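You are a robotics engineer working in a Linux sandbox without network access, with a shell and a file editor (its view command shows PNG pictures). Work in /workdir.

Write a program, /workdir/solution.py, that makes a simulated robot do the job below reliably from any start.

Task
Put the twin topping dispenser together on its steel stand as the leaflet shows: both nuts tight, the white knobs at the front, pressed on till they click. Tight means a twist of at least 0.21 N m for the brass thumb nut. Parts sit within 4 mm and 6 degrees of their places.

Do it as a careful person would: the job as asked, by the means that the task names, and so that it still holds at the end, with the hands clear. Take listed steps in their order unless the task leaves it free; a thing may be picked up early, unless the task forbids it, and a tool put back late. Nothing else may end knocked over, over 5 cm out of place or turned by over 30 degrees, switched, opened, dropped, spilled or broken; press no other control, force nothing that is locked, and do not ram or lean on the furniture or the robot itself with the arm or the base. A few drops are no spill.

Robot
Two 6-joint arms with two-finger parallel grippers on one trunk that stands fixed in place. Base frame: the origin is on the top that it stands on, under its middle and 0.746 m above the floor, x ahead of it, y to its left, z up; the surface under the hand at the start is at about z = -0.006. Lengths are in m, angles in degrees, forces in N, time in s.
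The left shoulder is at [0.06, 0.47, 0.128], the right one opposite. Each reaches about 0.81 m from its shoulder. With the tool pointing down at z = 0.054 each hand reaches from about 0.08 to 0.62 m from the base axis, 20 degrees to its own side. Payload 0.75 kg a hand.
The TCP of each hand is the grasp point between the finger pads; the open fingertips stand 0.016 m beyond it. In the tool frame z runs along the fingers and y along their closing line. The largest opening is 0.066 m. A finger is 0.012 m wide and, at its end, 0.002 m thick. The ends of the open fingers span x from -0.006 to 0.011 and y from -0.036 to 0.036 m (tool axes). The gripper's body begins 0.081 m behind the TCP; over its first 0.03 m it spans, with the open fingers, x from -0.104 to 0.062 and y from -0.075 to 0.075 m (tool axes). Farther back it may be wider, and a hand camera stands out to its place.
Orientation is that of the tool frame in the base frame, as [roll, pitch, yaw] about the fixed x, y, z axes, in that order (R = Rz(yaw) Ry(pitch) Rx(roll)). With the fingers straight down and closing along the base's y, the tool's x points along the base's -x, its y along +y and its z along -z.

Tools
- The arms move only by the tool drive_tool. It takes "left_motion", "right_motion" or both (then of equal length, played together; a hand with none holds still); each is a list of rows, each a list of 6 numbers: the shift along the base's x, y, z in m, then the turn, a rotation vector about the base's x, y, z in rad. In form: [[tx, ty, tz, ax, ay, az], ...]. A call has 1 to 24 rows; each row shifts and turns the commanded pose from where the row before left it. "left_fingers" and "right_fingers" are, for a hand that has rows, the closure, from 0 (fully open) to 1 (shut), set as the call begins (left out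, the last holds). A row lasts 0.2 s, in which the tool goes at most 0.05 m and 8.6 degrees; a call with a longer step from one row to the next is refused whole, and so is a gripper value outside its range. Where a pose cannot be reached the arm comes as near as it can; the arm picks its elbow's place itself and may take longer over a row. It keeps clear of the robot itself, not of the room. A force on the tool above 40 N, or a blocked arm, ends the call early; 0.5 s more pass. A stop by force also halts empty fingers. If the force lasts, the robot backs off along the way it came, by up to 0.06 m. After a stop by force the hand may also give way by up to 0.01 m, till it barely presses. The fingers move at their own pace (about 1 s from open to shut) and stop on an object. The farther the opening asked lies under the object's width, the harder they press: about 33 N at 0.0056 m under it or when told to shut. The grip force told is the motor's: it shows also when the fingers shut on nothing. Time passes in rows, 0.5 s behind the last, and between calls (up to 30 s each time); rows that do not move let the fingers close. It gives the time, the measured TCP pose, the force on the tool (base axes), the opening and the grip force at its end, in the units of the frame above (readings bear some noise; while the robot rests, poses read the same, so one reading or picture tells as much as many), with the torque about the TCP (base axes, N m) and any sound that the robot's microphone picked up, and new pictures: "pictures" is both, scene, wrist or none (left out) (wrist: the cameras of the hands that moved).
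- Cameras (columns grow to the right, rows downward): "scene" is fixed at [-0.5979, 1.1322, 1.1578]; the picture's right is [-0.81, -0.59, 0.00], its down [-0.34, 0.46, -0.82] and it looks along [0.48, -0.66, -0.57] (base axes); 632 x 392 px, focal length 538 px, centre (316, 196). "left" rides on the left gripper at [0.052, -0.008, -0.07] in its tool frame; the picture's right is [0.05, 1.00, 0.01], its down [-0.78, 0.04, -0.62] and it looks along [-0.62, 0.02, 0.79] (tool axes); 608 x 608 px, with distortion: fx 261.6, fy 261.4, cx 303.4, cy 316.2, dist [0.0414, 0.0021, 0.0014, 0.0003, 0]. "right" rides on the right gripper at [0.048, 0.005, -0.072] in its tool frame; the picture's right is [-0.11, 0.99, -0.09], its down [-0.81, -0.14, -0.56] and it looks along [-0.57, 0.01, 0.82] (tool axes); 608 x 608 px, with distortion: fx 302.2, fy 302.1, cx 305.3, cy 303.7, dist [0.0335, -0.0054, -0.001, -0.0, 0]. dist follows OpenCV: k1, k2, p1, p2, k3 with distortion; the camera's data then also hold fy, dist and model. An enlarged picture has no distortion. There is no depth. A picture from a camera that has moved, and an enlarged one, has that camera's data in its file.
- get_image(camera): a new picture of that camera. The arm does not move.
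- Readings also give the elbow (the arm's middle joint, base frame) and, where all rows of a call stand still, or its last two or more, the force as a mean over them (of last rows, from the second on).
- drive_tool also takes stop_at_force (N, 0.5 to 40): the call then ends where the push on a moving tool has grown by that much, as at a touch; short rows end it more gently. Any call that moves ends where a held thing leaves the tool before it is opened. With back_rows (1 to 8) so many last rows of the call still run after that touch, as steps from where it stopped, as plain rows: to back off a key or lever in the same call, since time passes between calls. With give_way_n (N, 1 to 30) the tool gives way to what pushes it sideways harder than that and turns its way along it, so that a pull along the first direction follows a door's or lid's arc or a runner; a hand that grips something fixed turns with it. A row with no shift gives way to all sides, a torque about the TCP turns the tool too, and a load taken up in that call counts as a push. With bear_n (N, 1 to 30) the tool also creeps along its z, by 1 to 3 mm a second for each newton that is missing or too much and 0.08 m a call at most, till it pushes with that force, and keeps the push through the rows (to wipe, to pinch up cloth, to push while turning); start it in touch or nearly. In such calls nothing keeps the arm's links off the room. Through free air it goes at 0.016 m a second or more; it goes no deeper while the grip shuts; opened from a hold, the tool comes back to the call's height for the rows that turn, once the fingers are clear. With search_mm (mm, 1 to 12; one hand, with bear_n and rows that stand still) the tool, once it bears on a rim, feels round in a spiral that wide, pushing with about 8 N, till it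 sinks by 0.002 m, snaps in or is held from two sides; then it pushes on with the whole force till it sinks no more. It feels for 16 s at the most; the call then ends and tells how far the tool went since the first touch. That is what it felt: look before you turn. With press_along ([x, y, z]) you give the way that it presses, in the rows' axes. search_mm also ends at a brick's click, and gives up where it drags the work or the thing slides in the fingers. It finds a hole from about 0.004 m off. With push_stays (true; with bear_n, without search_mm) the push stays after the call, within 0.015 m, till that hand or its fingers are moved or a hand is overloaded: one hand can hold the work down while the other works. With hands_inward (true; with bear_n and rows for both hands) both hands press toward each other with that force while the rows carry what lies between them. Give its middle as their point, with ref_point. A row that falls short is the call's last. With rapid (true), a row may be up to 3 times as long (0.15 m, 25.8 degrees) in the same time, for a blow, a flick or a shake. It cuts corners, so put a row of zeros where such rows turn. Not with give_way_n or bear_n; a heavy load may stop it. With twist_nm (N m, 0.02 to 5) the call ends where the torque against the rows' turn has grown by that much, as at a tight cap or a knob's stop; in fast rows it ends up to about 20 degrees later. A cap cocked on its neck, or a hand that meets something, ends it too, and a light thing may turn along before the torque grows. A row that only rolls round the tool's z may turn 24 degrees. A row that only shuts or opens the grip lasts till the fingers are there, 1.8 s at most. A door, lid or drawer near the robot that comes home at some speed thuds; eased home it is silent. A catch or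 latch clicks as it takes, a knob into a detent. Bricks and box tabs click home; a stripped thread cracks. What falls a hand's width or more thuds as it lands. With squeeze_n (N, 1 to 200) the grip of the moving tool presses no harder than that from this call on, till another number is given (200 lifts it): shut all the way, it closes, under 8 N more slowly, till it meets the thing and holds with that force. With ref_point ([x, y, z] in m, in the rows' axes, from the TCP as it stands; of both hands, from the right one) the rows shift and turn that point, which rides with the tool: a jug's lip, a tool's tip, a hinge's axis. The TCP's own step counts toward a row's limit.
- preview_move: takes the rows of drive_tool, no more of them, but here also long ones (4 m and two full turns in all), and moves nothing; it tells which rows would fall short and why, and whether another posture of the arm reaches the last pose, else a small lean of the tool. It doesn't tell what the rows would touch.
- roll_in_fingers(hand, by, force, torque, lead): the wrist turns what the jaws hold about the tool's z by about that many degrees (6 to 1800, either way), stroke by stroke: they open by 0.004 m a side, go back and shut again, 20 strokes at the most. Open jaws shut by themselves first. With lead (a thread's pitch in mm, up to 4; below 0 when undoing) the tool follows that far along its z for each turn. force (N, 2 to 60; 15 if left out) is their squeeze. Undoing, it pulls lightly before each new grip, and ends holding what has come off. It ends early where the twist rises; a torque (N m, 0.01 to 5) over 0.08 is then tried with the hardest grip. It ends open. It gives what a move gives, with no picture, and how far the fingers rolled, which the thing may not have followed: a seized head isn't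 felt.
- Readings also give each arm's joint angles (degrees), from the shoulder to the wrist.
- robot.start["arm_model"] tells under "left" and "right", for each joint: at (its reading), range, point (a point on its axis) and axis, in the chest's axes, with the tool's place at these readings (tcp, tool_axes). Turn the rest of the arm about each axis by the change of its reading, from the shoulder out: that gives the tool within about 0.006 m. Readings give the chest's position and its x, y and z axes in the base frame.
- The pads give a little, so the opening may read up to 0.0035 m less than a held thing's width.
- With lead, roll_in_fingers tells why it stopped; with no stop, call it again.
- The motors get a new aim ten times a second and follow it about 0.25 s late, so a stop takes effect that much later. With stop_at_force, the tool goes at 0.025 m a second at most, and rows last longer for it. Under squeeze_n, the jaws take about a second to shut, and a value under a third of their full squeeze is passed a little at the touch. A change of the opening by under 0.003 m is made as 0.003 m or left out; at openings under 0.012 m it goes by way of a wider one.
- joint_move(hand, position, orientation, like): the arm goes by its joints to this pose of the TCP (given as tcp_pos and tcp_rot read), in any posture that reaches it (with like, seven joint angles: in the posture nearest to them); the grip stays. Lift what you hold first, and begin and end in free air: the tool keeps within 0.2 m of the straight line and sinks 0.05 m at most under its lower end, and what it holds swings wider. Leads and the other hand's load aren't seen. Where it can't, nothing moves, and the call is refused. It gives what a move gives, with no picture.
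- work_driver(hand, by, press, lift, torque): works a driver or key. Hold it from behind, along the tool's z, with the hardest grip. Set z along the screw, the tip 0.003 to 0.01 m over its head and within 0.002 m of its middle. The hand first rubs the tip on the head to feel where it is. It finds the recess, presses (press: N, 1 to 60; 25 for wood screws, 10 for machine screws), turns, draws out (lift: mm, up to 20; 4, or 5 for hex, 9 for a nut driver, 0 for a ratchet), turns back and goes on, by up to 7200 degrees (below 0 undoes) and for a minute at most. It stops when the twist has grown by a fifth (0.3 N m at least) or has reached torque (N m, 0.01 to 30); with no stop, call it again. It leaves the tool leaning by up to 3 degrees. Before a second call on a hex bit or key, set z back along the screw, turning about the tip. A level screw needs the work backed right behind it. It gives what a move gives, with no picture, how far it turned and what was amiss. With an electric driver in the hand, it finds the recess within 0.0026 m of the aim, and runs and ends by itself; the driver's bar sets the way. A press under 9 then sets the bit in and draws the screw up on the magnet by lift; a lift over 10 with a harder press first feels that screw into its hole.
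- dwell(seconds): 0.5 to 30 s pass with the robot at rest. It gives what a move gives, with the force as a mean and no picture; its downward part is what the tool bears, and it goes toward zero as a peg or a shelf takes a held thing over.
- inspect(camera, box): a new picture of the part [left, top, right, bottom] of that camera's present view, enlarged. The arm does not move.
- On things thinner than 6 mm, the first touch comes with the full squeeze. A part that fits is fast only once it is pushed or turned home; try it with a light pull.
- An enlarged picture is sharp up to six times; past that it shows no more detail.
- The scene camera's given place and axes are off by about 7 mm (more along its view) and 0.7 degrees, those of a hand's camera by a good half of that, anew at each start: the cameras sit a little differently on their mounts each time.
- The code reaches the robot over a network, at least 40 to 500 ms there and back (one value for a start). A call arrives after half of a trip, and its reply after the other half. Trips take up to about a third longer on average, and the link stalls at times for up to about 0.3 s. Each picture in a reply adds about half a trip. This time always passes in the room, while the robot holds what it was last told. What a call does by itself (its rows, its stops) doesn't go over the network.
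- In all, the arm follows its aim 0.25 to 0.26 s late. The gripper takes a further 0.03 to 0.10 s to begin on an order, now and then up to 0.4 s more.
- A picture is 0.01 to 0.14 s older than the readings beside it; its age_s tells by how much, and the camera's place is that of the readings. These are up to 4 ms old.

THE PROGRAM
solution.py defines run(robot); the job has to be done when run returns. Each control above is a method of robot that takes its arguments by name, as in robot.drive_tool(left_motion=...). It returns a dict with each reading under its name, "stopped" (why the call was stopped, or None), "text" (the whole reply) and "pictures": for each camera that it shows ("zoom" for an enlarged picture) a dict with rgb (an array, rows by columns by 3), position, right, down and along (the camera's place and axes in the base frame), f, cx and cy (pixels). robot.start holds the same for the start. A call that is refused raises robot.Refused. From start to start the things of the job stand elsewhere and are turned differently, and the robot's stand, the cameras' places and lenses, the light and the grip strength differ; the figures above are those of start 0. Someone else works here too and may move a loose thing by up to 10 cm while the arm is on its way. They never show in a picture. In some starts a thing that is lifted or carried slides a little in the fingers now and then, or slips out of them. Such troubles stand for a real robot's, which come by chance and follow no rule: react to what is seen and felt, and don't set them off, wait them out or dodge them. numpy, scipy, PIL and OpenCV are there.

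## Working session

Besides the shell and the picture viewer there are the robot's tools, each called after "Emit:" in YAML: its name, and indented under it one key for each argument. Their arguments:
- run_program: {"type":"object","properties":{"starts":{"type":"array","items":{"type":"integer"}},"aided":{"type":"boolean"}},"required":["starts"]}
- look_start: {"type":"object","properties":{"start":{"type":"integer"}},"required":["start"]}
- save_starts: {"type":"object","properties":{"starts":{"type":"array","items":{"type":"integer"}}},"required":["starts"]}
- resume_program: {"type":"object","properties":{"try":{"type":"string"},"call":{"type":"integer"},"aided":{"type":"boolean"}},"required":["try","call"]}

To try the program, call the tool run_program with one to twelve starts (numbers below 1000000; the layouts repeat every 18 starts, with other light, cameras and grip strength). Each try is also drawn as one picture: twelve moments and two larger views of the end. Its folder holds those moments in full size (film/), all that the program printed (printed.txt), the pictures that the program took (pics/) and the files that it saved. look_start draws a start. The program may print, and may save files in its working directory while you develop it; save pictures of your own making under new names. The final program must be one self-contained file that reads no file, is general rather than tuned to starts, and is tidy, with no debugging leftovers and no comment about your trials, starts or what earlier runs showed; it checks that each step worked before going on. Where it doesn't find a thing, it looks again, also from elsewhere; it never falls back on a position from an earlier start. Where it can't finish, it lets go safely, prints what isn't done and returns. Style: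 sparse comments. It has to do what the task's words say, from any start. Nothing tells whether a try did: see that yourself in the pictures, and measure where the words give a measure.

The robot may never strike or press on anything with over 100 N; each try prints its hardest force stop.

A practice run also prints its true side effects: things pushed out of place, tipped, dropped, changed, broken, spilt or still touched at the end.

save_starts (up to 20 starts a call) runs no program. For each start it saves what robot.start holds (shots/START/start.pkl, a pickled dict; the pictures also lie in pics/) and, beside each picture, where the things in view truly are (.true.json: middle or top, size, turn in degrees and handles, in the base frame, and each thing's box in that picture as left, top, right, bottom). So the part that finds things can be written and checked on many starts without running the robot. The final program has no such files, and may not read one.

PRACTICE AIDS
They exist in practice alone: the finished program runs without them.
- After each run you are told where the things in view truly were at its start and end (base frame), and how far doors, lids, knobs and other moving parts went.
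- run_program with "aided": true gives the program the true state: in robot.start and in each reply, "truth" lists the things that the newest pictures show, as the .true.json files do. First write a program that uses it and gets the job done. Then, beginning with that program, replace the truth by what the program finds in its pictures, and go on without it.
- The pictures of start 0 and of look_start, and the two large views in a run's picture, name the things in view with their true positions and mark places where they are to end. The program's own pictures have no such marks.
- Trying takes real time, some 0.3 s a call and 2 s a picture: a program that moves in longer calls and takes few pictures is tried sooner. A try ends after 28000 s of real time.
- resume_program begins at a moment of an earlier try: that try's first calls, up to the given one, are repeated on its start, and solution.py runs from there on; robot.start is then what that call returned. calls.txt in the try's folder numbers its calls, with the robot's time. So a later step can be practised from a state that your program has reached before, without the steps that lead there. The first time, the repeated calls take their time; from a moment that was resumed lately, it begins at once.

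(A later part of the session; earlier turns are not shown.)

Emit:
run_program:
  starts: [0]
  aided: true

```text
start 0: the program ran to its end; ended at 4 s after 9 calls; force stops 0; side effects: none; picture: runs/002_start0/film.png
truly, at the start (base frame, m): spill dish middle [0.198, -0.482, 0.005], turned -87.0 degrees; dispenser bridge middle [0.199, -0.047, 0.009], turned 95.0 degrees; topping chute middle [0.219, 0.401, 0.023], turned -151.0 degrees; paddle wheel middle [0.246, 0.307, 0.016], turned -50.0 degrees; topping hopper middle [0.464, 0.275, 0.061], turned -59.0 degrees; hopper lid middle [0.421, 0.395, 0.009], turned 61.0 degrees; topping chute middle [0.201, -0.253, 0.023], turned 165.0 degrees; paddle wheel middle [0.437, -0.245, 0.016], turned -74.0 degrees; topping hopper middle [0.549, 0.019, 0.061], turned -171.0 degrees; hopper lid middle [0.424, -0.492, 0.009], turned -27.0 degrees; brass thumb nut middle [0.196, 0.168, 0.002], turned -92.0 degrees; paddle knob middle [0.133, 0.293, 0.018], turned -130.0 degrees; brass thumb nut middle [0.342, -0.26, 0.002], turned -88.0 degrees; paddle knob middle [0.091, 0.229, 0.017], turned 55.0 degrees; knob rest middle [0.114, 0.259, -0.001], turned -119.0 degrees
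truly, at the end (base frame, m): spill dish middle [0.198, -0.482, 0.005], turned -87.0 degrees; dispenser bridge middle [0.199, -0.047, 0.009], turned 95.0 degrees; topping chute middle [0.219, 0.401, 0.023], turned -151.0 degrees; paddle wheel middle [0.246, 0.307, 0.016], turned -50.0 degrees; topping hopper middle [0.464, 0.275, 0.061], turned -59.0 degrees; hopper lid middle [0.421, 0.395, 0.009], turned 61.0 degrees; topping chute middle [0.201, -0.253, 0.023], turned 165.0 degrees; paddle wheel middle [0.437, -0.245, 0.016], turned -74.0 degrees; topping hopper middle [0.549, 0.019, 0.061], turned -171.0 degrees; hopper lid middle [0.424, -0.492, 0.009], turned -27.0 degrees; brass thumb nut middle [0.196, 0.168, 0.002], turned -92.0 degrees; paddle knob middle [0.133, 0.293, 0.018], turned -130.0 degrees; brass thumb nut middle [0.342, -0.26, 0.002], turned -88.0 degrees; paddle knob middle [0.091, 0.229, 0.017], turned 55.0 degrees; leaflet middle [0.663, -0.335, 0.134], turned -84.0 degrees; knob rest middle [0.114, 0.259, -0.001], turned -119.0 degrees
 515.0, 'cy': -12.1, 'age_s': 0.101, 'rgb': (392, 632, 3)}
dict_keys(['stopped', 'text', '3.02 times; it has an f, cx and cy of its own', 'truth', 'pictures'])
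[{'name': 'spill dish', 'centre': [0.198, -0.482, 0.005], 'size': [0.183, 0.06, 0.022], 'yaw': -87.0, 'tilt': 0, 'foot_top_z': [-0.006, 0.015]}, {'name': 'dispenser bridge', 'centre': [0.199, -0.047, 0.009], 'size': [0.301, 0.06, 0.009], 'yaw': 95.0, 'tilt': 0, 'foot_top_z': [0.005, 0.014]}, {'name': 'topping chute', 'centre': [0.219, 0.401, 0.023], 'size': [0.06, 0.049, 0.058], 'yaw': -151.0, 'tilt': 0, 'foot_top_z': [-0.006, 0.052]}, {'name': 'paddle wheel', 'centre': [0.246, 0.307, 0.016], 'size': [0.048, 0.044, 0.077], 'yaw': -50.0, 'tilt': 90, 'foot_top_z': [-0.006, 0.037]}, {'name': 'topping hopper', 'centre': [0.464, 0.275, 0.061], 'size': [0.068, 0.103, 0.134], 'yaw': -59.0, 'tilt': 0, 'foot_top_z': [-0.006, 0.128]}, {'name': 'hopper lid', 'centre': [0.421, 0.395, 0.009], 'size': [0.062, 0.105, 0.03], 'yaw': 61.0, 'tilt': 0, 'foot_top_z': [-0.006, 0.024]}, {'name': 'topping chute', 'centre': [0.201, -0.253, 0.023], 'size': [0.06, 0.049, 0.058], 'yaw': 165.0, 'tilt': 0, 'foot_top_z': [-0.006, 0.052]}, {'name': 'paddle wheel', 'centre': [0.437, -0.245, 0.016], 'size': [0.048, 0.044, 0.077], 'yaw': -74.0, 'tilt': 90, 'foot_top_z': [-0.006, 0.037]}, {'name': 'topping hopper', 'centre': [0.549, 0.019, 0.061], 'size': [0.068, 0.103, 0.134], 'yaw': -171.0, 'tilt': 0, 'foot_top_z': [-0.006, 0.128]}, {'name': 'hopper lid', 'centre': [0.424, -0.492, 0.009], 'size': [0.062, 0.105, 0.03], 'yaw': -27.0, 'tilt': 0, 'foot_top_z': [-0.006, 0.024]}, {'name': 'brass thumb nut', 'centre': [0.196, 0.168, 0.002], 'size': [0.032, 0.032, 0.017], 'yaw': -92.0, 'tilt': 0, 'foot_top_z': [-0.006, 0.011]}, {'name': 'paddle knob', 'centre': [0.133, 0.293, 0.018], 'size': [0.037, 0.037, 0.028], 'yaw': -130.0, 'tilt': 90, 'foot_top_z': [-0.005, 0.04]}, {'name': 'brass thumb nut', 'centre': [0.342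, -0.26, 0.002], 'size': [0.032, 0.032, 0.017], 'yaw': -88.0, 'tilt': 0, 'foot_top_z': [-0.006, 0.011]}, {'name': 'paddle knob', 'centre': [0.091, 0.229, 0.017], 'size': [0.037, 0.037, 0.028], 'yaw': 55.0, 'tilt': 90, 'foot_top_z': [-0.005, 0.039]}, {'name': 'leaflet', 'centre': [0.663, -0.335, 0.134], 'size': [0.444, 0.204, 0.281], 'yaw': -84.0, 'tilt': 0, 'foot_top_z': [-0.006, 0.275]}, {'name': 'knob rest', 'centre': [0.114, 0.259, -0.001], 'size': [0.128, 0.043, 0.01], 'yaw': -119.0, 'tilt': 0, 'foot_top_z': [-0.006, 0.004]}]
```

```bash
cd /workdir; ls -R runs/002_start0; cut -c1-600 runs/002_start0/printed.txt | head -60; cat runs/002_start0/calls.txt
```

```text
runs/002_start0:
calls.txt
film
film.png
pics
printed.txt
solution.py

runs/002_start0/film:
00_0s.png
01_0s.png
02_0s.png
03_0s.png
04_0s.png
05_0s.png
06_4s.png
07_4s.png
08_4s.png
09_4s.png
10_4s.png
11_4s.png

runs/002_start0/pics:
000_left.json
000_left.png
000_right.json
000_right.png
000_scene.json
000_scene.png
001_right.json
001_right.png
002_zoom.json
002_zoom.png
003_zoom.json
003_zoom.png
004_zoom.json
004_zoom.png
005_zoom.json
005_zoom.png
006_zoom.json
006_zoom.png
007_zoom.json
007_zoom.png
008_zoom.json
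008_zoom.png
009_zoom.json
009_zoom.png
/workdir/runs/002_start0 3.13.15 (main, Aug  5 2026, 12:25:43) [GCC 15.3.0] ['Refused', 'start']
time: 2.0
left_tcp_pos: [0.3949, 0.4698, 0.2026]
left_tcp_rot: [179.8, -0.9, 179.7]
left_force: [2.2, -0.8, 1.3]
left_mean force: [1.8, 0.31, 1.53]
left_ft_torque: [-0.06, 0.17, 0.03]
left_gripper_width: 0.0659
left_grasp_force: 0.0
left_joint angles: [0.2, -3.8, 0.0, 99.3, -0.2, 85.4, -0.2]
left_elbow: [0.1, 0.4702, 0.4311]
right_tcp_pos: [0.3645, -0.3524, 0.281]
right_tcp_rot: [-179.4, -1.1, -180.0]
right_force: [-4.8, -2.0, -3.0]
right_mean force: [-4.96, -1.93, -3.17]
right_ft_torque: [-0.16, 0.18, 0.0]
right_gripper_width: 0.0659
right_grasp_force: 0.1
right_joint angles: [21.2, -4.7, 0.0, 85.4, -0.1, 100.6, 21.1]
right_elbow: [0.092, -0.457, 0.4319]
right joints allow a turn about the tool's z of: [150.0, -190.0]
chest position: [0.0001, -0.0001, 0.128]
chest axes: [[1.0, 0.0, 0.0], [0.0, 1.0, 0.0], [0.0, 0.0, 1.0]]
['stopped', 'text', 'time', 'left_tcp_pos', 'left_tcp_rot', 'left_force', 'left_mean force', 'left_ft_torque', 'left_gripper_width', 'left_grasp_force', 'left_joint angles', 'left_elbow', 'right_tcp_pos', 'right_tcp_rot', 'right_force', 'right_mean force', 'right_ft_torque', 'right_gripper_width', 'right_grasp_force', 'right_joint angles', 'right_elbow', "right joints allow a turn about the tool's z of", 'chest position', 'chest axes', 'truth', 'pictures']
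0.7101998329162598 1.98 times; it has an f, cx and cy of its own
{'position': array([ 0.3184, -0.3456,  0.3543]), 'right': array([0.1112, 0.9905, 0.0801]), 'down': array([ 0.8234, -0.1369,  0.5506]), 'along': array([ 0.5564,  0.0047, -0.8309]), 'f': 599.0, 'cx': 227.1, 'cy': 107.5, 'age_s': 0.019, 'rgb': (608, 608, 3)}
0.76059889793396 3.81 times; it has an f, cx and cy of its own
{'position': array([ 0.3184, -0.3456,  0.3543]), 'right': array([0.1112, 0.9905, 0.0801]), 'down': array([ 0.8234, -0.1369,  0.5506]), 'along': array([ 0.5564,  0.0047, -0.8309]), 'f': 1151.0, 'cx': 399.5, 'cy': 204.3, 'age_s': 0.036, 'rgb': (608, 608, 3)}
0.7325742244720459 3.81 times; it has an f, cx and cy of its own
{'position': array([ 0.3184, -0.3456,  0.3543]), 'right': array([0.1112, 0.9905, 0.0801]), 'down': array([ 0.8234, -0.1369,  0.5506]), 'along': array([ 0.5564,  0.0047, -0.8309]), 'f': 1150.4, 'cx': -53.1, 'cy': 204.1, 'age_s': 0.025, 'rgb': (608, 608, 3)}
0.6631228923797607 3.82 times; it has an f, cx and cy of its own
{'position': array([ 0.3184, -0.3456,  0.3543]), 'right': array([0.1112, 0.9905, 0.0801]), 'down': array([ 0.8234, -0.1369,  0.5506]), 'along': array([ 0.5564,  0.0047, -0.8309]), 'f': 1153.8, 'cx': 399.7, 'cy': -285.4, 'age_s': 0.042, 'rgb': (608, 608, 3)}
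0.6939311027526855 3.84 times; it has an f, cx and cy of its own
{'position': array([ 0.3184, -0.3456,  0.3543]), 'right': array([0.1112, 0.9905, 0.0801]), 'down': array([ 0.8234, -0.1369,  0.5506]), 'along': array([ 0.5564,  0.0047, -0.8309]), 'f': 1161.3, 'cx': -55.6, 'cy': -288.6, 'age_s': 0.032, 'rgb': (608, 608, 3)}
3.27 times; it has an f, cx and cy of its own
{'position': array([-0.5979,  1.1322,  1.1578]), 'right': array([-0.8082, -0.589 ,  0.    ]), 'down': array([-0.3371,  0.4626, -0.8199]), 'along': array([ 0.4829, -0.6626, -0.5724]), 'f': 1759.1, 'cx': 449.9, 'cy': 411.6, 'age_s': 0.068, 'rgb': (392, 632, 3)}
3.56 times; it has an f, cx and cy of its own
{'position': array([-0.5979,  1.1322,  1.1578]), 'right': array([-0.8082, -0.589 ,  0.    ]), 'down': array([-0.3371,  0.4626, -0.8199]), 'along': array([ 0.4829, -0.6626, -0.5724]), 'f': 1919.0, 'cx': 266.1, 'cy': 128.3, 'age_s': 0.051, 'rgb': (392, 632, 3)}
3.02 times; it has an f, cx and cy of its own
{'position': array([-0.5979,  1.1322,  1.1578]), 'right': array([-0.8082, -0.589 ,  0.    ]), 'down': array([-0.3371,  0.4626, -0.8199]), 'along': array([ 0.4829, -0.6626, -0.5724]), 'f': 1623.8, 'cx': 515.0, 'cy': -12.1, 'age_s': 0.101, 'rgb': (392, 632, 3)}
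dict_keys(['stopped', 'text', '3.02 times; it has an f, cx and cy of its own', 'truth', 'pictures'])
[{'name': 'spill dish', 'centre': [0.198, -0.482, 0.005], 'size': [0.183, 0.06, 0.022], 'yaw': -87.0, 'tilt': 0, 'foot_top_z': [-0.006, 0.015]}, {'name': 'dispenser bridge', 'centre': [0.199, -0.047, 0.009], 'size': [0.301, 0.06, 0.009], 'yaw': 95.0, 'tilt': 0, 'foot_top_z': [0.005, 0.014]}, {'name': 'topping chute', 'centre': [0.219, 0.401, 0.023], 'size': [0.06, 0.049, 0.058], 'yaw': -151.0, 'tilt': 0, 'foot_top_z': [-0.006, 0.052]}, {'name': 'paddle wheel', 'centre': [0.246, 0.307, 0.016], 'size': [0.048, 0.044, 0.077], 'yaw': -50.0, 'tilt': 90, 'foot_top_z': [-0.006, 0.037]}, {'name': 'top
1 2.0 s drive_tool
2 2.3 s inspect
3 2.5 s inspect
4 2.8 s inspect
5 3.1 s inspect
6 3.4 s inspect
7 3.6 s inspect
8 3.9 s inspect
9 4.1 s inspect
```

View /workdir/runs/002_start0/film.png

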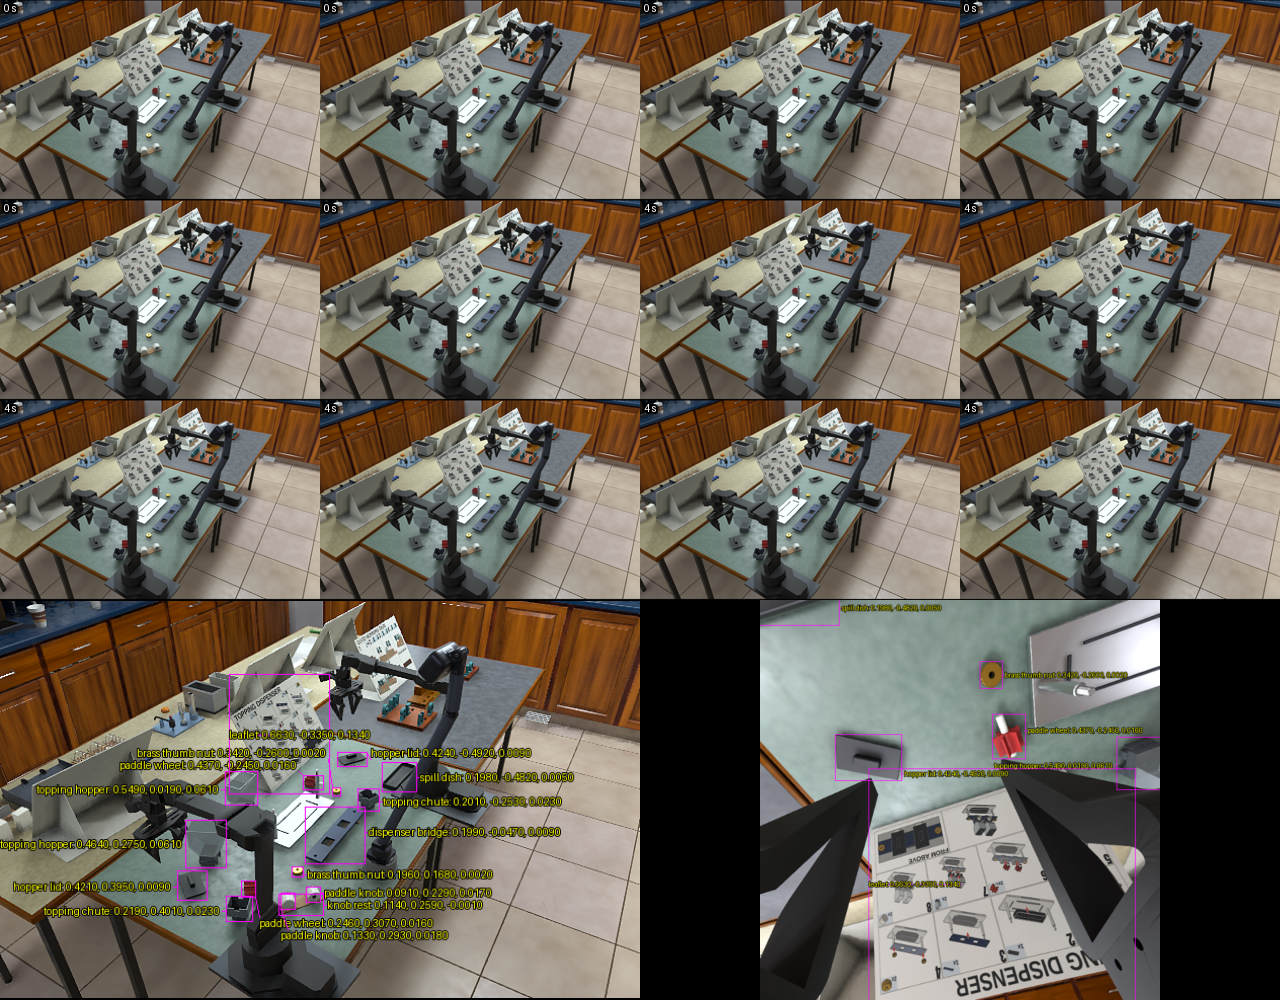

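```bash
cd /workdir; mkdir -p dev; cat > dev/mont.py <<'E'
import sys, numpy as np
from PIL import Image
import argparse
p=argparse.ArgumentParser(); p.add_argument('files',nargs='+'); p.add_argument('-c',type=int,default=2); p.add_argument('-r',action='store_true'); p.add_argument('-o',default='/tmp/m.png'); p.add_argument('-s',type=float,default=1); p.add_argument('-g',type=float,default=1)
a=p.parse_args()
from PIL import ImageDraw
ims=[]
for f in a.files:
    im=Image.open(f).convert('RGB')
    if a.r: im=im.rotate(180)
    if a.g!=1: im=Image.fromarray((255*(np.asarray(im)/255.)**a.g).astype(np.uint8))
    if a.s!=1: im=im.resize((int(im.width*a.s),int(im.height*a.s)),Image.LANCZOS)
    ImageDraw.Draw(im).text((3,3),f.split('/')[-1],fill=(255,0,255))
    ims.append(im)
w=max(i.width for i in ims);h=max(i.height for i in ims)
n=len(ims);R=(n+a.c-1)//a.c
o=Image.new('RGB',(w*a.c,h*R))
for k,i in enumerate(ims): o.paste(i,((k%a.c)*w,(k//a.c)*h))
o.save(a.o)
E
P=runs/002_start0/pics; python3 dev/mont.py -r $P/006_zoom.png $P/005_zoom.png $P/004_zoom.png $P/003_zoom.png;  python3 dev/mont.py  $P/00[789]_zoom.png -o /tmp/m2.png
```

```text
(no output)
```

View /tmp/m.png

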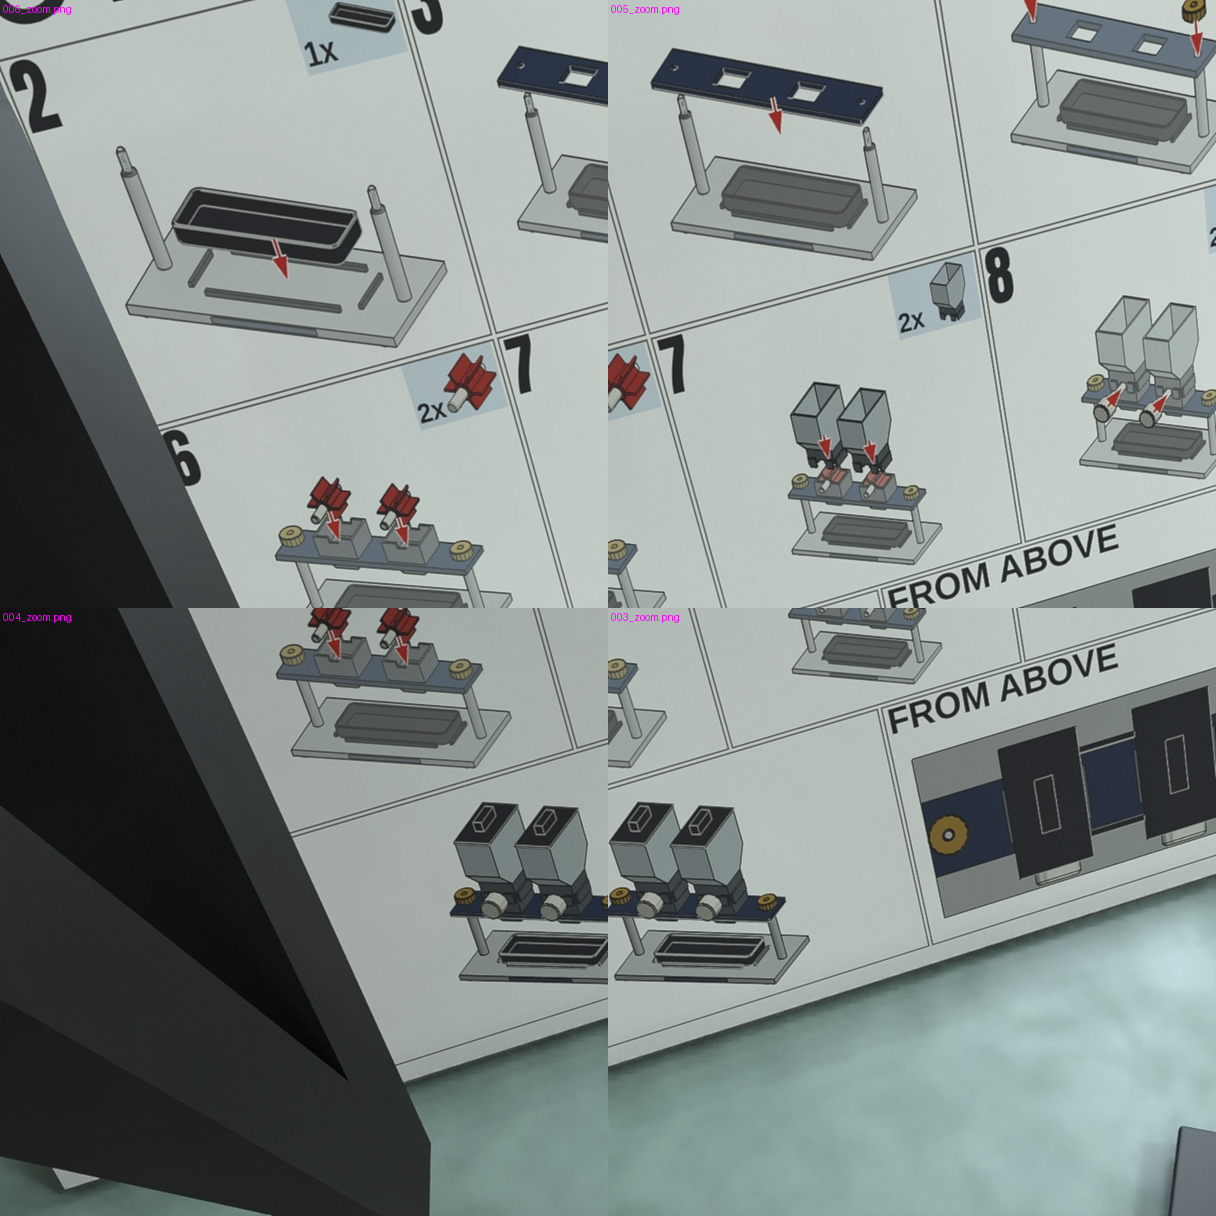

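View /tmp/m2.png

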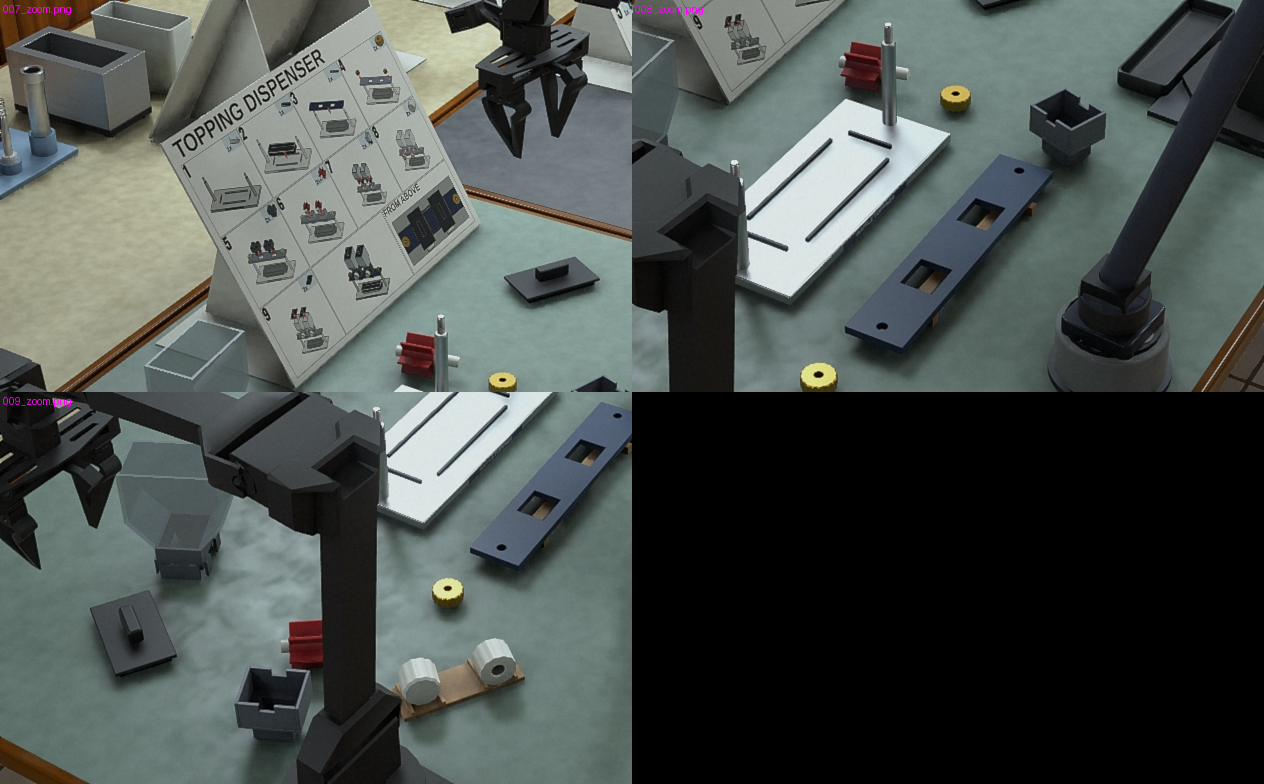

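```bash
cd /workdir
cat > dev/kin0.py <<'E'
import numpy as np, pickle
from scipy.spatial.transform import Rotation as Rot
def rv(v): return Rot.from_rotvec(v).as_matrix()
def Rz(a): return rv([0,0,a])
def Ry(a): return rv([0,a,0])
def Rx(a): return rv([a,0,0])
DOWN=np.diag([-1.,1,-1])
def pose(r,h): return np.array(r[h+'_tcp_pos']),Rot.from_euler('xyz',r[h+'_tcp_rot'],degrees=True).as_matrix()
SG={'left':np.array([-1,1,1,-1,1,-1.]),'right':np.ones(6)}
SH={'left':np.array([.06,.47,.128]),'right':np.array([.06,-.47,.128])}
def fk(h,q):
    R=Rz(q[0])@Ry(q[1]); e=SH[h]+R@[.0595,0,.3]; R=R@Ry(q[2]); w=e+R@[0,0,.3]
    R=R@Rz(q[3])@Ry(q[4])@Rz(q[5]); return w+R@[0,0,.1997],R
def ik(h,p,R):
    w=p-R[:,2]*.1997-SH[h]; q0=np.arctan2(w[1],w[0]); r=np.hypot(w[0],w[1]); d=np.linalg.norm(w)
    L=np.hypot(.0595,.3); o=np.arctan2(.0595,.3)
    c=(d*d-L*L-.09)/(2*L*.3)
    if abs(c)>1: return None
    e=np.arccos(c); q1=np.arctan2(r,w[2])-np.arctan2(.3*np.sin(e),L+.3*np.cos(e))-o; q2=e+o
    M=(Rz(q0)@Ry(q1+q2)).T@R
    q4=np.arccos(M[2,2]); q3=np.arctan2(M[1,2],M[0,2]); q5=np.arctan2(M[2,1],-M[2,0])
    q=np.array([q0,q1,q2,q3,q4,q5]); D=np.degrees(q)
    if (D<[-170,-100,15,-170,-100,-170]).any() or (D>[170,68,175,170,123,170]).any(): return None
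    return q
def qread(r,h): return np.radians(np.array(r[h+'_joint angles'])[[0,1,3,4,5,6]])*SG[h]
class Drv:
    def __init__(s,robot):
        s.robot=robot; s.r=robot.start; s.cmd={h:pose(s.r,h) for h in SH}; s.log=[]
    def go(s,tg,still=2,**kw):
        n=1
        for h,(p,R) in tg.items():
            p0,R0=s.cmd[h]; w=Rot.from_matrix(R@R0.T).as_rotvec()
            n=max(n,int(np.ceil(np.linalg.norm(p-p0)/.04)),int(np.ceil(np.linalg.norm(w)/np.radians(8))))
        rows={}
        for h,(p,R) in tg.items():
            p0,R0=s.cmd[h]; w=Rot.from_matrix(R@R0.T).as_rotvec()
            rows[h]=[[float(x) for x in np.r_[(p-p0)/n,w/n]]]*n+[[0.]*6]*still; s.cmd[h]=(np.array(p,float),R)
        N=n+still
        for i in range(0,N,24):
            k=dict(kw)
            if i+24<N: k.pop('pictures',None)
            s.r=s.robot.drive_tool(**{h+'_motion':v[i:i+24] for h,v in rows.items()},**k)
            if s.r['stopped']: print('STOPPED',s.r['stopped'])
        s.log.append((dict(s.cmd),s.r)); return s.r
E
cat > solution.py <<'E'
import sys; sys.path.insert(0,'/workdir/dev')
from kin0 import *
import time
def run(robot):
    d=Drv(robot); rng=np.random.default_rng(1)
    d.go({'left':(np.array([.33,.35,.3]),DOWN),'right':(np.array([.3,-.35,.3]),DOWN)},pictures='both')
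    t=time.time()
    prev={h:ik(h,*d.cmd[h]) for h in SH}
    for i in range(45):
        tg={}
        for h,s in (('left',1),('right',-1)):
            while 1:
                p=np.array([rng.uniform(.15,.45),s*rng.uniform(.1,.45),rng.uniform(.19,.36)])
                R=rv(np.r_[rng.normal(0,.33,2),0])@Rz(-s*rng.uniform(-1.2,2.6))@DOWN
                if R[2,2]>-.72: continue
                q=ik(h,p,R)
                if q is None or q[4]<.35 or q[2]<.5 or np.abs(q-prev[h]).max()>1.6: continue
                c=p+R@[.05,0,-.07]; a=R@[-.25,0,.97]; g=c-a*c[2]/a[2]
                if not(.1<g[0]<.6 and abs(g[1])<.4): continue
                w=p-R[:,2]*.2
                if s*w[1]<.17: continue
                p0,R0=d.cmd[h]; wv=Rot.from_matrix(R@R0.T).as_rotvec()
                qs=[ik(h,p0+(p-p0)*u,rv(wv*u)@R0) for u in np.linspace(0,1,10)]
                if any(x is None or x[4]<.3 for x in qs): continue
                break
            tg[h]=(p,R); prev[h]=q
        r=d.go(tg,still=3,pictures='wrist')
        for h in SH:
            p,R=pose(r,h); print(i,h,np.round((p-tg[h][0])*1e3,1),np.degrees(qread(r,h)-prev[h]).round(2),r[h+'_mean force'],np.round((fk(h,qread(r,h))[0]-p)*1e3,1))
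    print(time.time()-t,r['time'])
    pickle.dump((robot.start,d.log),open('log.pkl','wb'))
E
```

```text
(no output)
```

Emit:
run_program:
  starts: [0]
  aided: true

```text
start 0: the program ran to its end; ended at 154 s after 46 calls; force stops 0; side effects: none; picture: runs/003_start0/film.png
truly, at the start (base frame, m): spill dish middle [0.198, -0.482, 0.005], turned -87.0 degrees; dispenser bridge middle [0.199, -0.047, 0.009], turned 95.0 degrees; topping chute middle [0.219, 0.401, 0.023], turned -151.0 degrees; paddle wheel middle [0.246, 0.307, 0.016], turned -50.0 degrees; topping hopper middle [0.464, 0.275, 0.061], turned -59.0 degrees; hopper lid middle [0.421, 0.395, 0.009], turned 61.0 degrees; topping chute middle [0.201, -0.253, 0.023], turned 165.0 degrees; paddle wheel middle [0.437, -0.245, 0.016], turned -74.0 degrees; topping hopper middle [0.549, 0.019, 0.061], turned -171.0 degrees; hopper lid middle [0.424, -0.492, 0.009], turned -27.0 degrees; brass thumb nut middle [0.196, 0.168, 0.002], turned -92.0 degrees; paddle knob middle [0.133, 0.293, 0.018], turned -130.0 degrees; brass thumb nut middle [0.342, -0.26, 0.002], turned -88.0 degrees; paddle knob middle [0.091, 0.229, 0.017], turned 55.0 degrees; knob rest middle [0.114, 0.259, -0.001], turned -119.0 degrees
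truly, at the end (base frame, m): spill dish middle [0.198, -0.482, 0.005], turned -87.0 degrees; dispenser bridge middle [0.199, -0.047, 0.009], turned 95.0 degrees; topping chute middle [0.219, 0.401, 0.023], turned -151.0 degrees; paddle wheel middle [0.246, 0.307, 0.016], turned -50.0 degrees; topping hopper middle [0.464, 0.275, 0.061], turned -59.0 degrees; hopper lid middle [0.421, 0.395, 0.009], turned 61.0 degrees; topping chute middle [0.201, -0.253, 0.023], turned 165.0 degrees; paddle wheel middle [0.437, -0.245, 0.016], turned -74.0 degrees; topping hopper middle [0.549, 0.019, 0.061], turned -171.0 degrees; hopper lid middle [0.424, -0.492, 0.009], turned -27.0 degrees; brass thumb nut middle [0.196, 0.168, 0.002], turned -92.0 degrees; paddle knob middle [0.133, 0.293, 0.018], turned -130.0 degrees; brass thumb nut middle [0.342, -0.26, 0.002], turned -88.0 degrees; paddle knob middle [0.091, 0.229, 0.017], turned 55.0 degrees; dispenser stand middle [0.359, -0.047, 0.061], turned -85.0 degrees; bridge rest middle [0.197, -0.054, -0.001], turned -86.0 degrees
.36  0.38  0.78  0.33 -0.28] [-3.54, -4.61, -4.52] [-0.1 -0.3  0.1]
33 left [-1.6  1.4 -4.7] [ 0.3  -0.68  1.95 -0.65 -1.15  0.19] [-7.31, 5.11, -4.45] [-0.2  0.2 -0. ]
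33 right [ 0.1 -0.4 -2.8] [-0.4  -0.04  0.57  0.63 -0.31 -0.62] [-3.44, -3.3, -5.44] [0.  0.4 0. ]
34 left [ 2.4 -1.3 -3.8] [ 0.74  0.71 -0.16 -0.92 -0.17  0.17] [5.47, -6.14, 2.18] [-0.1  0.   0.4]
34 right [ 1.5 -2.4 -0.6] [-0.41 -0.4   0.53  0.   -0.22 -0.38] [0.57, 0.01, 2.82] [-0.2 -0.3  0.3]
35 left [-0.   0.9 -4.2] [ 0.4  -0.08  0.83 -0.74 -0.56  0.79] [3.52, -4.98, 2.63] [-0.5  0.3 -0.2]
35 right [ 1.7  0.4 -0.9] [-0.78  0.24  0.12  0.58 -0.18 -0.64] [2.49, 3.33, 1.73] [-0.1 -0.2 -0.1]
36 left [ 0.1  3.4 -2. ] [ 0.29 -1.04  1.26 -0.11 -0.89  0.48] [-1.17, 4.48, -4.11] [0.1 0.2 0.2]
36 right [ 1.6  0.1 -4.4] [-0.19 -0.3   1.37  0.24 -1.17 -0.27] [-5.98, -5.36, -5.92] [-0.  -0.3 -0.2]
37 left [-0.2  2.8 -4. ] [-0.23 -0.12  0.85  1.34 -0.16  0.12] [-10.6, 5.8, -5.38] [ 0.  -0.1 -0. ]
37 right [ 1.8 -0.6 -5.1] [-0.5   0.77  0.21  0.39  0.1  -0.26] [5.95, 3.28, 3.1] [-0.2 -0.1 -0. ]
38 left [ 3.4 -0.  -2.4] [ 0.8   0.33 -0.05 -0.59 -0.49  0.19] [5.54, -3.79, 4.41] [-0.2  0.2  0.4]
38 right [ 1.5 -1.1 -7.3] [-1.3   0.93  0.18  1.24  1.08 -0.93] [0.49, 0.5, -1.86] [-0.2 -0.5  0.2]
39 left [ 1.6  3.9 -0.6] [ 0.25 -0.77  0.97  0.7  -0.83 -0.07] [1.93, -0.26, 3.39] [-0.5  0.1 -0.4]
39 right [-1.5 -2.4 -3.7] [-0.36 -0.17  0.89  0.18 -0.22 -0.71] [-5.78, -1.19, -2.26] [-0.7  0.1  0. ]
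40 left [ 1.6  1.1 -3.5] [ 0.28 -0.06  0.71  0.1  -0.59  0.18] [2.85, -4.61, 3.88] [-0.   0.2 -0.1]
40 right [ 2.  -3.6 -1.2] [-1.62  0.61 -0.09  0.57  1.09 -1.48] [3.69, 3.14, 1.83] [-0.1  0.1 -0.1]
41 left [-2.6  1.6 -2.1] [-0.28 -1.    1.39  0.22 -0.89 -0.04] [-3.67, 3.72, -5.57] [0.  0.1 0.1]
41 right [-0.7 -3.  -2.4] [-0.51 -0.25  0.81 -0.05 -0.45 -0.79] [-7.07, -1.33, -2.25] [-0.3 -0.1  0.4]
42 left [-0.4  1.6  0.6] [ 1.06 -0.47  0.23 -0.9  -0.23  0.94] [2.72, -1.97, 4.29] [-0.2  0.  -0.3]
42 right [ 2.3 -1.6 -2.5] [-0.51  0.06  0.38 -0.31 -0.25 -0.02] [4.07, 1.38, 3.19] [-0.  -0.2 -0.2]
43 left [-0.9  4.   3. ] [ 1.19 -0.74  0.3  -0.76  0.77  0.44] [1.14, -0.09, 3.24] [-0.  -0.1  0.2]
43 right [ 1.5  0.1 -0.6] [-0.8   0.03  0.04  0.51 -0.21 -0.49] [3.06, 3.38, 2.85] [-0.3 -0.1  0.2]
44 left [-2.7  1.7 -1.8] [ 0.76  0.44  0.2  -0.88  1.08  0.46] [-6.55, 0.77, -3.48] [-0.3  0.3 -0.2]
44 right [-0.8 -2.7 -2.5] [ 0.18 -0.38  0.85 -1.03 -0.42 -0.64] [-5.96, -3.7, -2.37] [-0.2 -0.   0.2]
135.82310438156128 153.6
```

```bash
cd /workdir; P=runs/003_start0/pics; ls $P | head -8; python3 dev/mont.py $P/00[2-4]_left.png $P/00[2-4]_right.png -c 3
```

```text
000_left.json
000_left.png
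000_right.json
000_right.png
000_scene.json
000_scene.png
001_left.json
001_left.png
```

View /tmp/m.png

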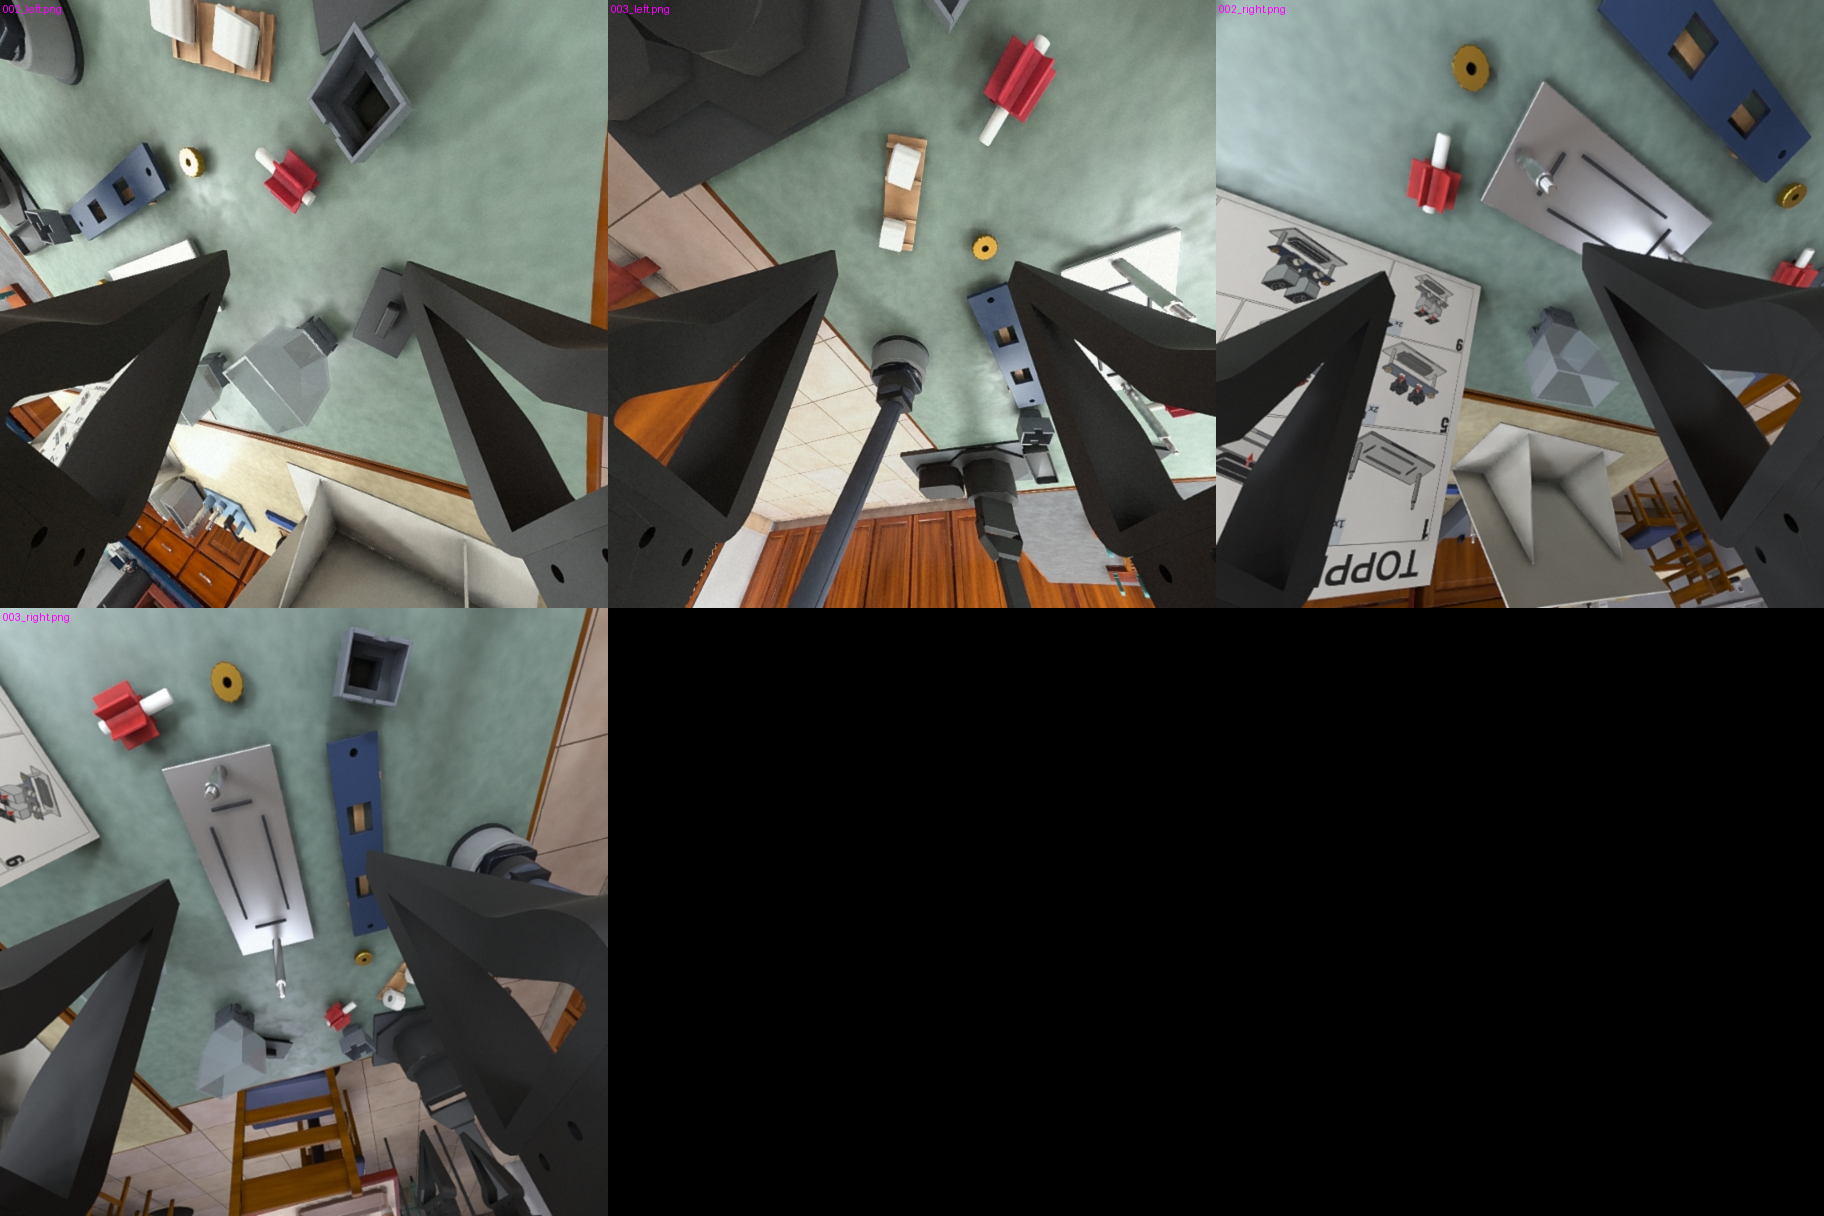

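```bash
cd /workdir; cat > solution.py <<'E'
import sys; sys.path.insert(0,'/workdir/dev')
from kin0 import *
import time
def run(robot):
    d=Drv(robot); T=robot.start['truth']+[dict(name='stand',centre=[.359,-.047,.05],size=[.3,.13,.13])]
    out=[]
    def shoot(h,r):
        pic=r['pictures'][h]; out.append((h,None,pic,{k:v for k,v in r.items() if k!='pictures'}))
        for t in T:
            v=np.array(t['centre'])-pic['position']; z=v@pic['along']
            if z<.05 or np.linalg.norm(v)>.42 or t['name']=='paddle knob': continue
            u=pic['cx']+pic['f']*(v@pic['right'])/z; w=pic['cy']+pic['f']*(v@pic['down'])/z
            if not(40<u<570 and 30<w<420) or (w>250 and not 220<u<400): continue
            s=pic['f']*max(t['size'])*.6/z+16
            box=[max(0,int(u-s)),max(0,int(w-s)),min(608,int(u+s)),min(608,int(w+s))]
            z=robot.inspect(camera=h,box=box)['pictures']['zoom']; out.append((h,t,z,None))
    views=[((.33,.42,.2,0,0),(.33,-.42,.16,0,0)),
           ((.33,.5,.06,-60,0),(.32,-.38,.06,60,0)),
           ((.33,.5,.05,-125,0),(.32,-.38,.05,135,0)),
           ((.33,.36,.17,-140,0),(.3,-.38,.06,-120,0)),
           ((.3,.22,.17,-160,0),(.3,-.38,.06,-45,0)),
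           ((.29,.2,.06,-170,0),(.36,-.25,.2,90,0)),
           ((.29,.2,.06,-90,0),(.26,-.15,.2,90,0)),
           ((.29,.2,.06,20,0),(.22,-.1,.14,0,0)),
           ((.29,.2,.06,90,0),(.42,-.12,.2,45,0)),
           ((.2,.3,.15,-150,0),(.26,-.35,.2,150,0)),
           ((.42,.25,.22,20,0),(.25,-.45,.18,90,0))]
    for v in views:
        tg={h:(np.array(a[:3]),Rz(np.radians(a[3]))@Ry(-np.radians(a[4]))@DOWN) for h,a in zip(('left','right'),v)}
        cur={h:np.degrees(np.arctan2(-d.cmd[h][1][1,0],-d.cmd[h][1][0,0])) for h in tg}
        mid={h:(np.r_[(d.cmd[h][0]+tg[h][0])[:2]/2,max(d.cmd[h][0][2],tg[h][0][2])],Rz(np.radians((cur[h]+a[3])/2))@DOWN) for h,a in zip(('left','right'),v)}
        d.go(mid,still=0)
        r=d.go(tg,still=3,pictures='wrist')
        for h in tg: shoot(h,r)
    pickle.dump(out,open('log.pkl','wb'))
    print([(i,o[1]['name'][-6:]) for i,o in enumerate(out) if o[1]])
E
```

```text
(no output)
```

Emit:
run_program:
  starts: [0]
  aided: true

```text
start 0: the program ran to its end; ended at 67 s after 57 calls; force stops 0; side effects: none; picture: runs/004_start0/film.png
truly, at the start (base frame, m): spill dish middle [0.198, -0.482, 0.005], turned -87.0 degrees; dispenser bridge middle [0.199, -0.047, 0.009], turned 95.0 degrees; topping chute middle [0.219, 0.401, 0.023], turned -151.0 degrees; paddle wheel middle [0.246, 0.307, 0.016], turned -50.0 degrees; topping hopper middle [0.464, 0.275, 0.061], turned -59.0 degrees; hopper lid middle [0.421, 0.395, 0.009], turned 61.0 degrees; topping chute middle [0.201, -0.253, 0.023], turned 165.0 degrees; paddle wheel middle [0.437, -0.245, 0.016], turned -74.0 degrees; topping hopper middle [0.549, 0.019, 0.061], turned -171.0 degrees; hopper lid middle [0.424, -0.492, 0.009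], turned -27.0 degrees; brass thumb nut middle [0.196, 0.168, 0.002], turned -92.0 degrees; paddle knob middle [0.133, 0.293, 0.018], turned -130.0 degrees; brass thumb nut middle [0.342, -0.26, 0.002], turned -88.0 degrees; paddle knob middle [0.091, 0.229, 0.017], turned 55.0 degrees; knob rest middle [0.114, 0.259, -0.001], turned -119.0 degrees
truly, at the end (base frame, m): spill dish middle [0.198, -0.482, 0.005], turned -87.0 degrees; dispenser bridge middle [0.199, -0.047, 0.009], turned 95.0 degrees; topping chute middle [0.219, 0.401, 0.023], turned -151.0 degrees; paddle wheel middle [0.246, 0.307, 0.016], turned -50.0 degrees; topping hopper middle [0.464, 0.275, 0.061], turned -59.0 degrees; hopper lid middle [0.421, 0.395, 0.009], turned 61.0 degrees; topping chute middle [0.201, -0.253, 0.023], turned 165.0 degrees; paddle wheel middle [0.437, -0.245, 0.016], turned -74.0 degrees; topping hopper middle [0.549, 0.019, 0.061], turned -171.0 degrees; hopper lid middle [0.424, -0.492, 0.009], turned -27.0 degrees; brass thumb nut middle [0.196, 0.168, 0.002], turned -92.0 degrees; paddle knob middle [0.133, 0.293, 0.018], turned -130.0 degrees; brass thumb nut middle [0.342, -0.26, 0.002], turned -88.0 degrees; paddle knob middle [0.091, 0.229, 0.017], turned 55.0 degrees; dispenser stand middle [0.359, -0.047, 0.061], turned -85.0 degrees; knob rest middle [0.114, 0.259, -0.001], turned -119.0 degrees
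[(1, ' wheel'), (2, 'er lid'), (4, 'mb nut'), (6, 'er lid'), (8, 'mb nut'), (12, ' wheel'), (13, 'mb nut'), (14, 'b rest'), (17, ' chute'), (18, ' wheel'), (19, 'mb nut'), (20, 'b rest'), (23, 'mb nut'), (25, ' chute'), (26, ' wheel'), (27, 'mb nut'), (28, 'stand'), (31, 'bridge'), (34, 'bridge'), (35, 'stand'), (37, ' wheel'), (38, 'mb nut'), (40, ' wheel'), (41, 'hopper'), (42, 'stand'), (44, ' chute'), (45, ' wheel'), (46, 'b rest'), (48, 'l dish'), (49, ' chute'), (50, 'mb nut'), (52, 'hopper'), (53, 'er lid'), (55, 'l dish'), (56, ' chute')]
```

```bash
cd /workdir; cat > /tmp/v.py <<'E'
import pickle,sys,numpy as np,cv2
o=pickle.load(open('runs/004_start0/log.pkl','rb'))
def M(ids,c,f,g=.75):
    ims=[]
    for i in ids:
        im=(255*(o[i][2]['rgb'][::-1,::-1,::-1]/255.)**g).astype(np.uint8).copy(); cv2.putText(im,str(i),(5,20),0,.6,(255,0,255)); ims.append(im)
    cv2.imwrite(f,np.vstack([np.hstack(ims[j:j+c]) for j in range(0,len(ims),c)]))
M([17,25,44,26,37,45],3,'/tmp/m.png')
M([41,52,14,20,6,27],3,'/tmp/m2.png')
E
python3 /tmp/v.py
```

```text
(no output)
```

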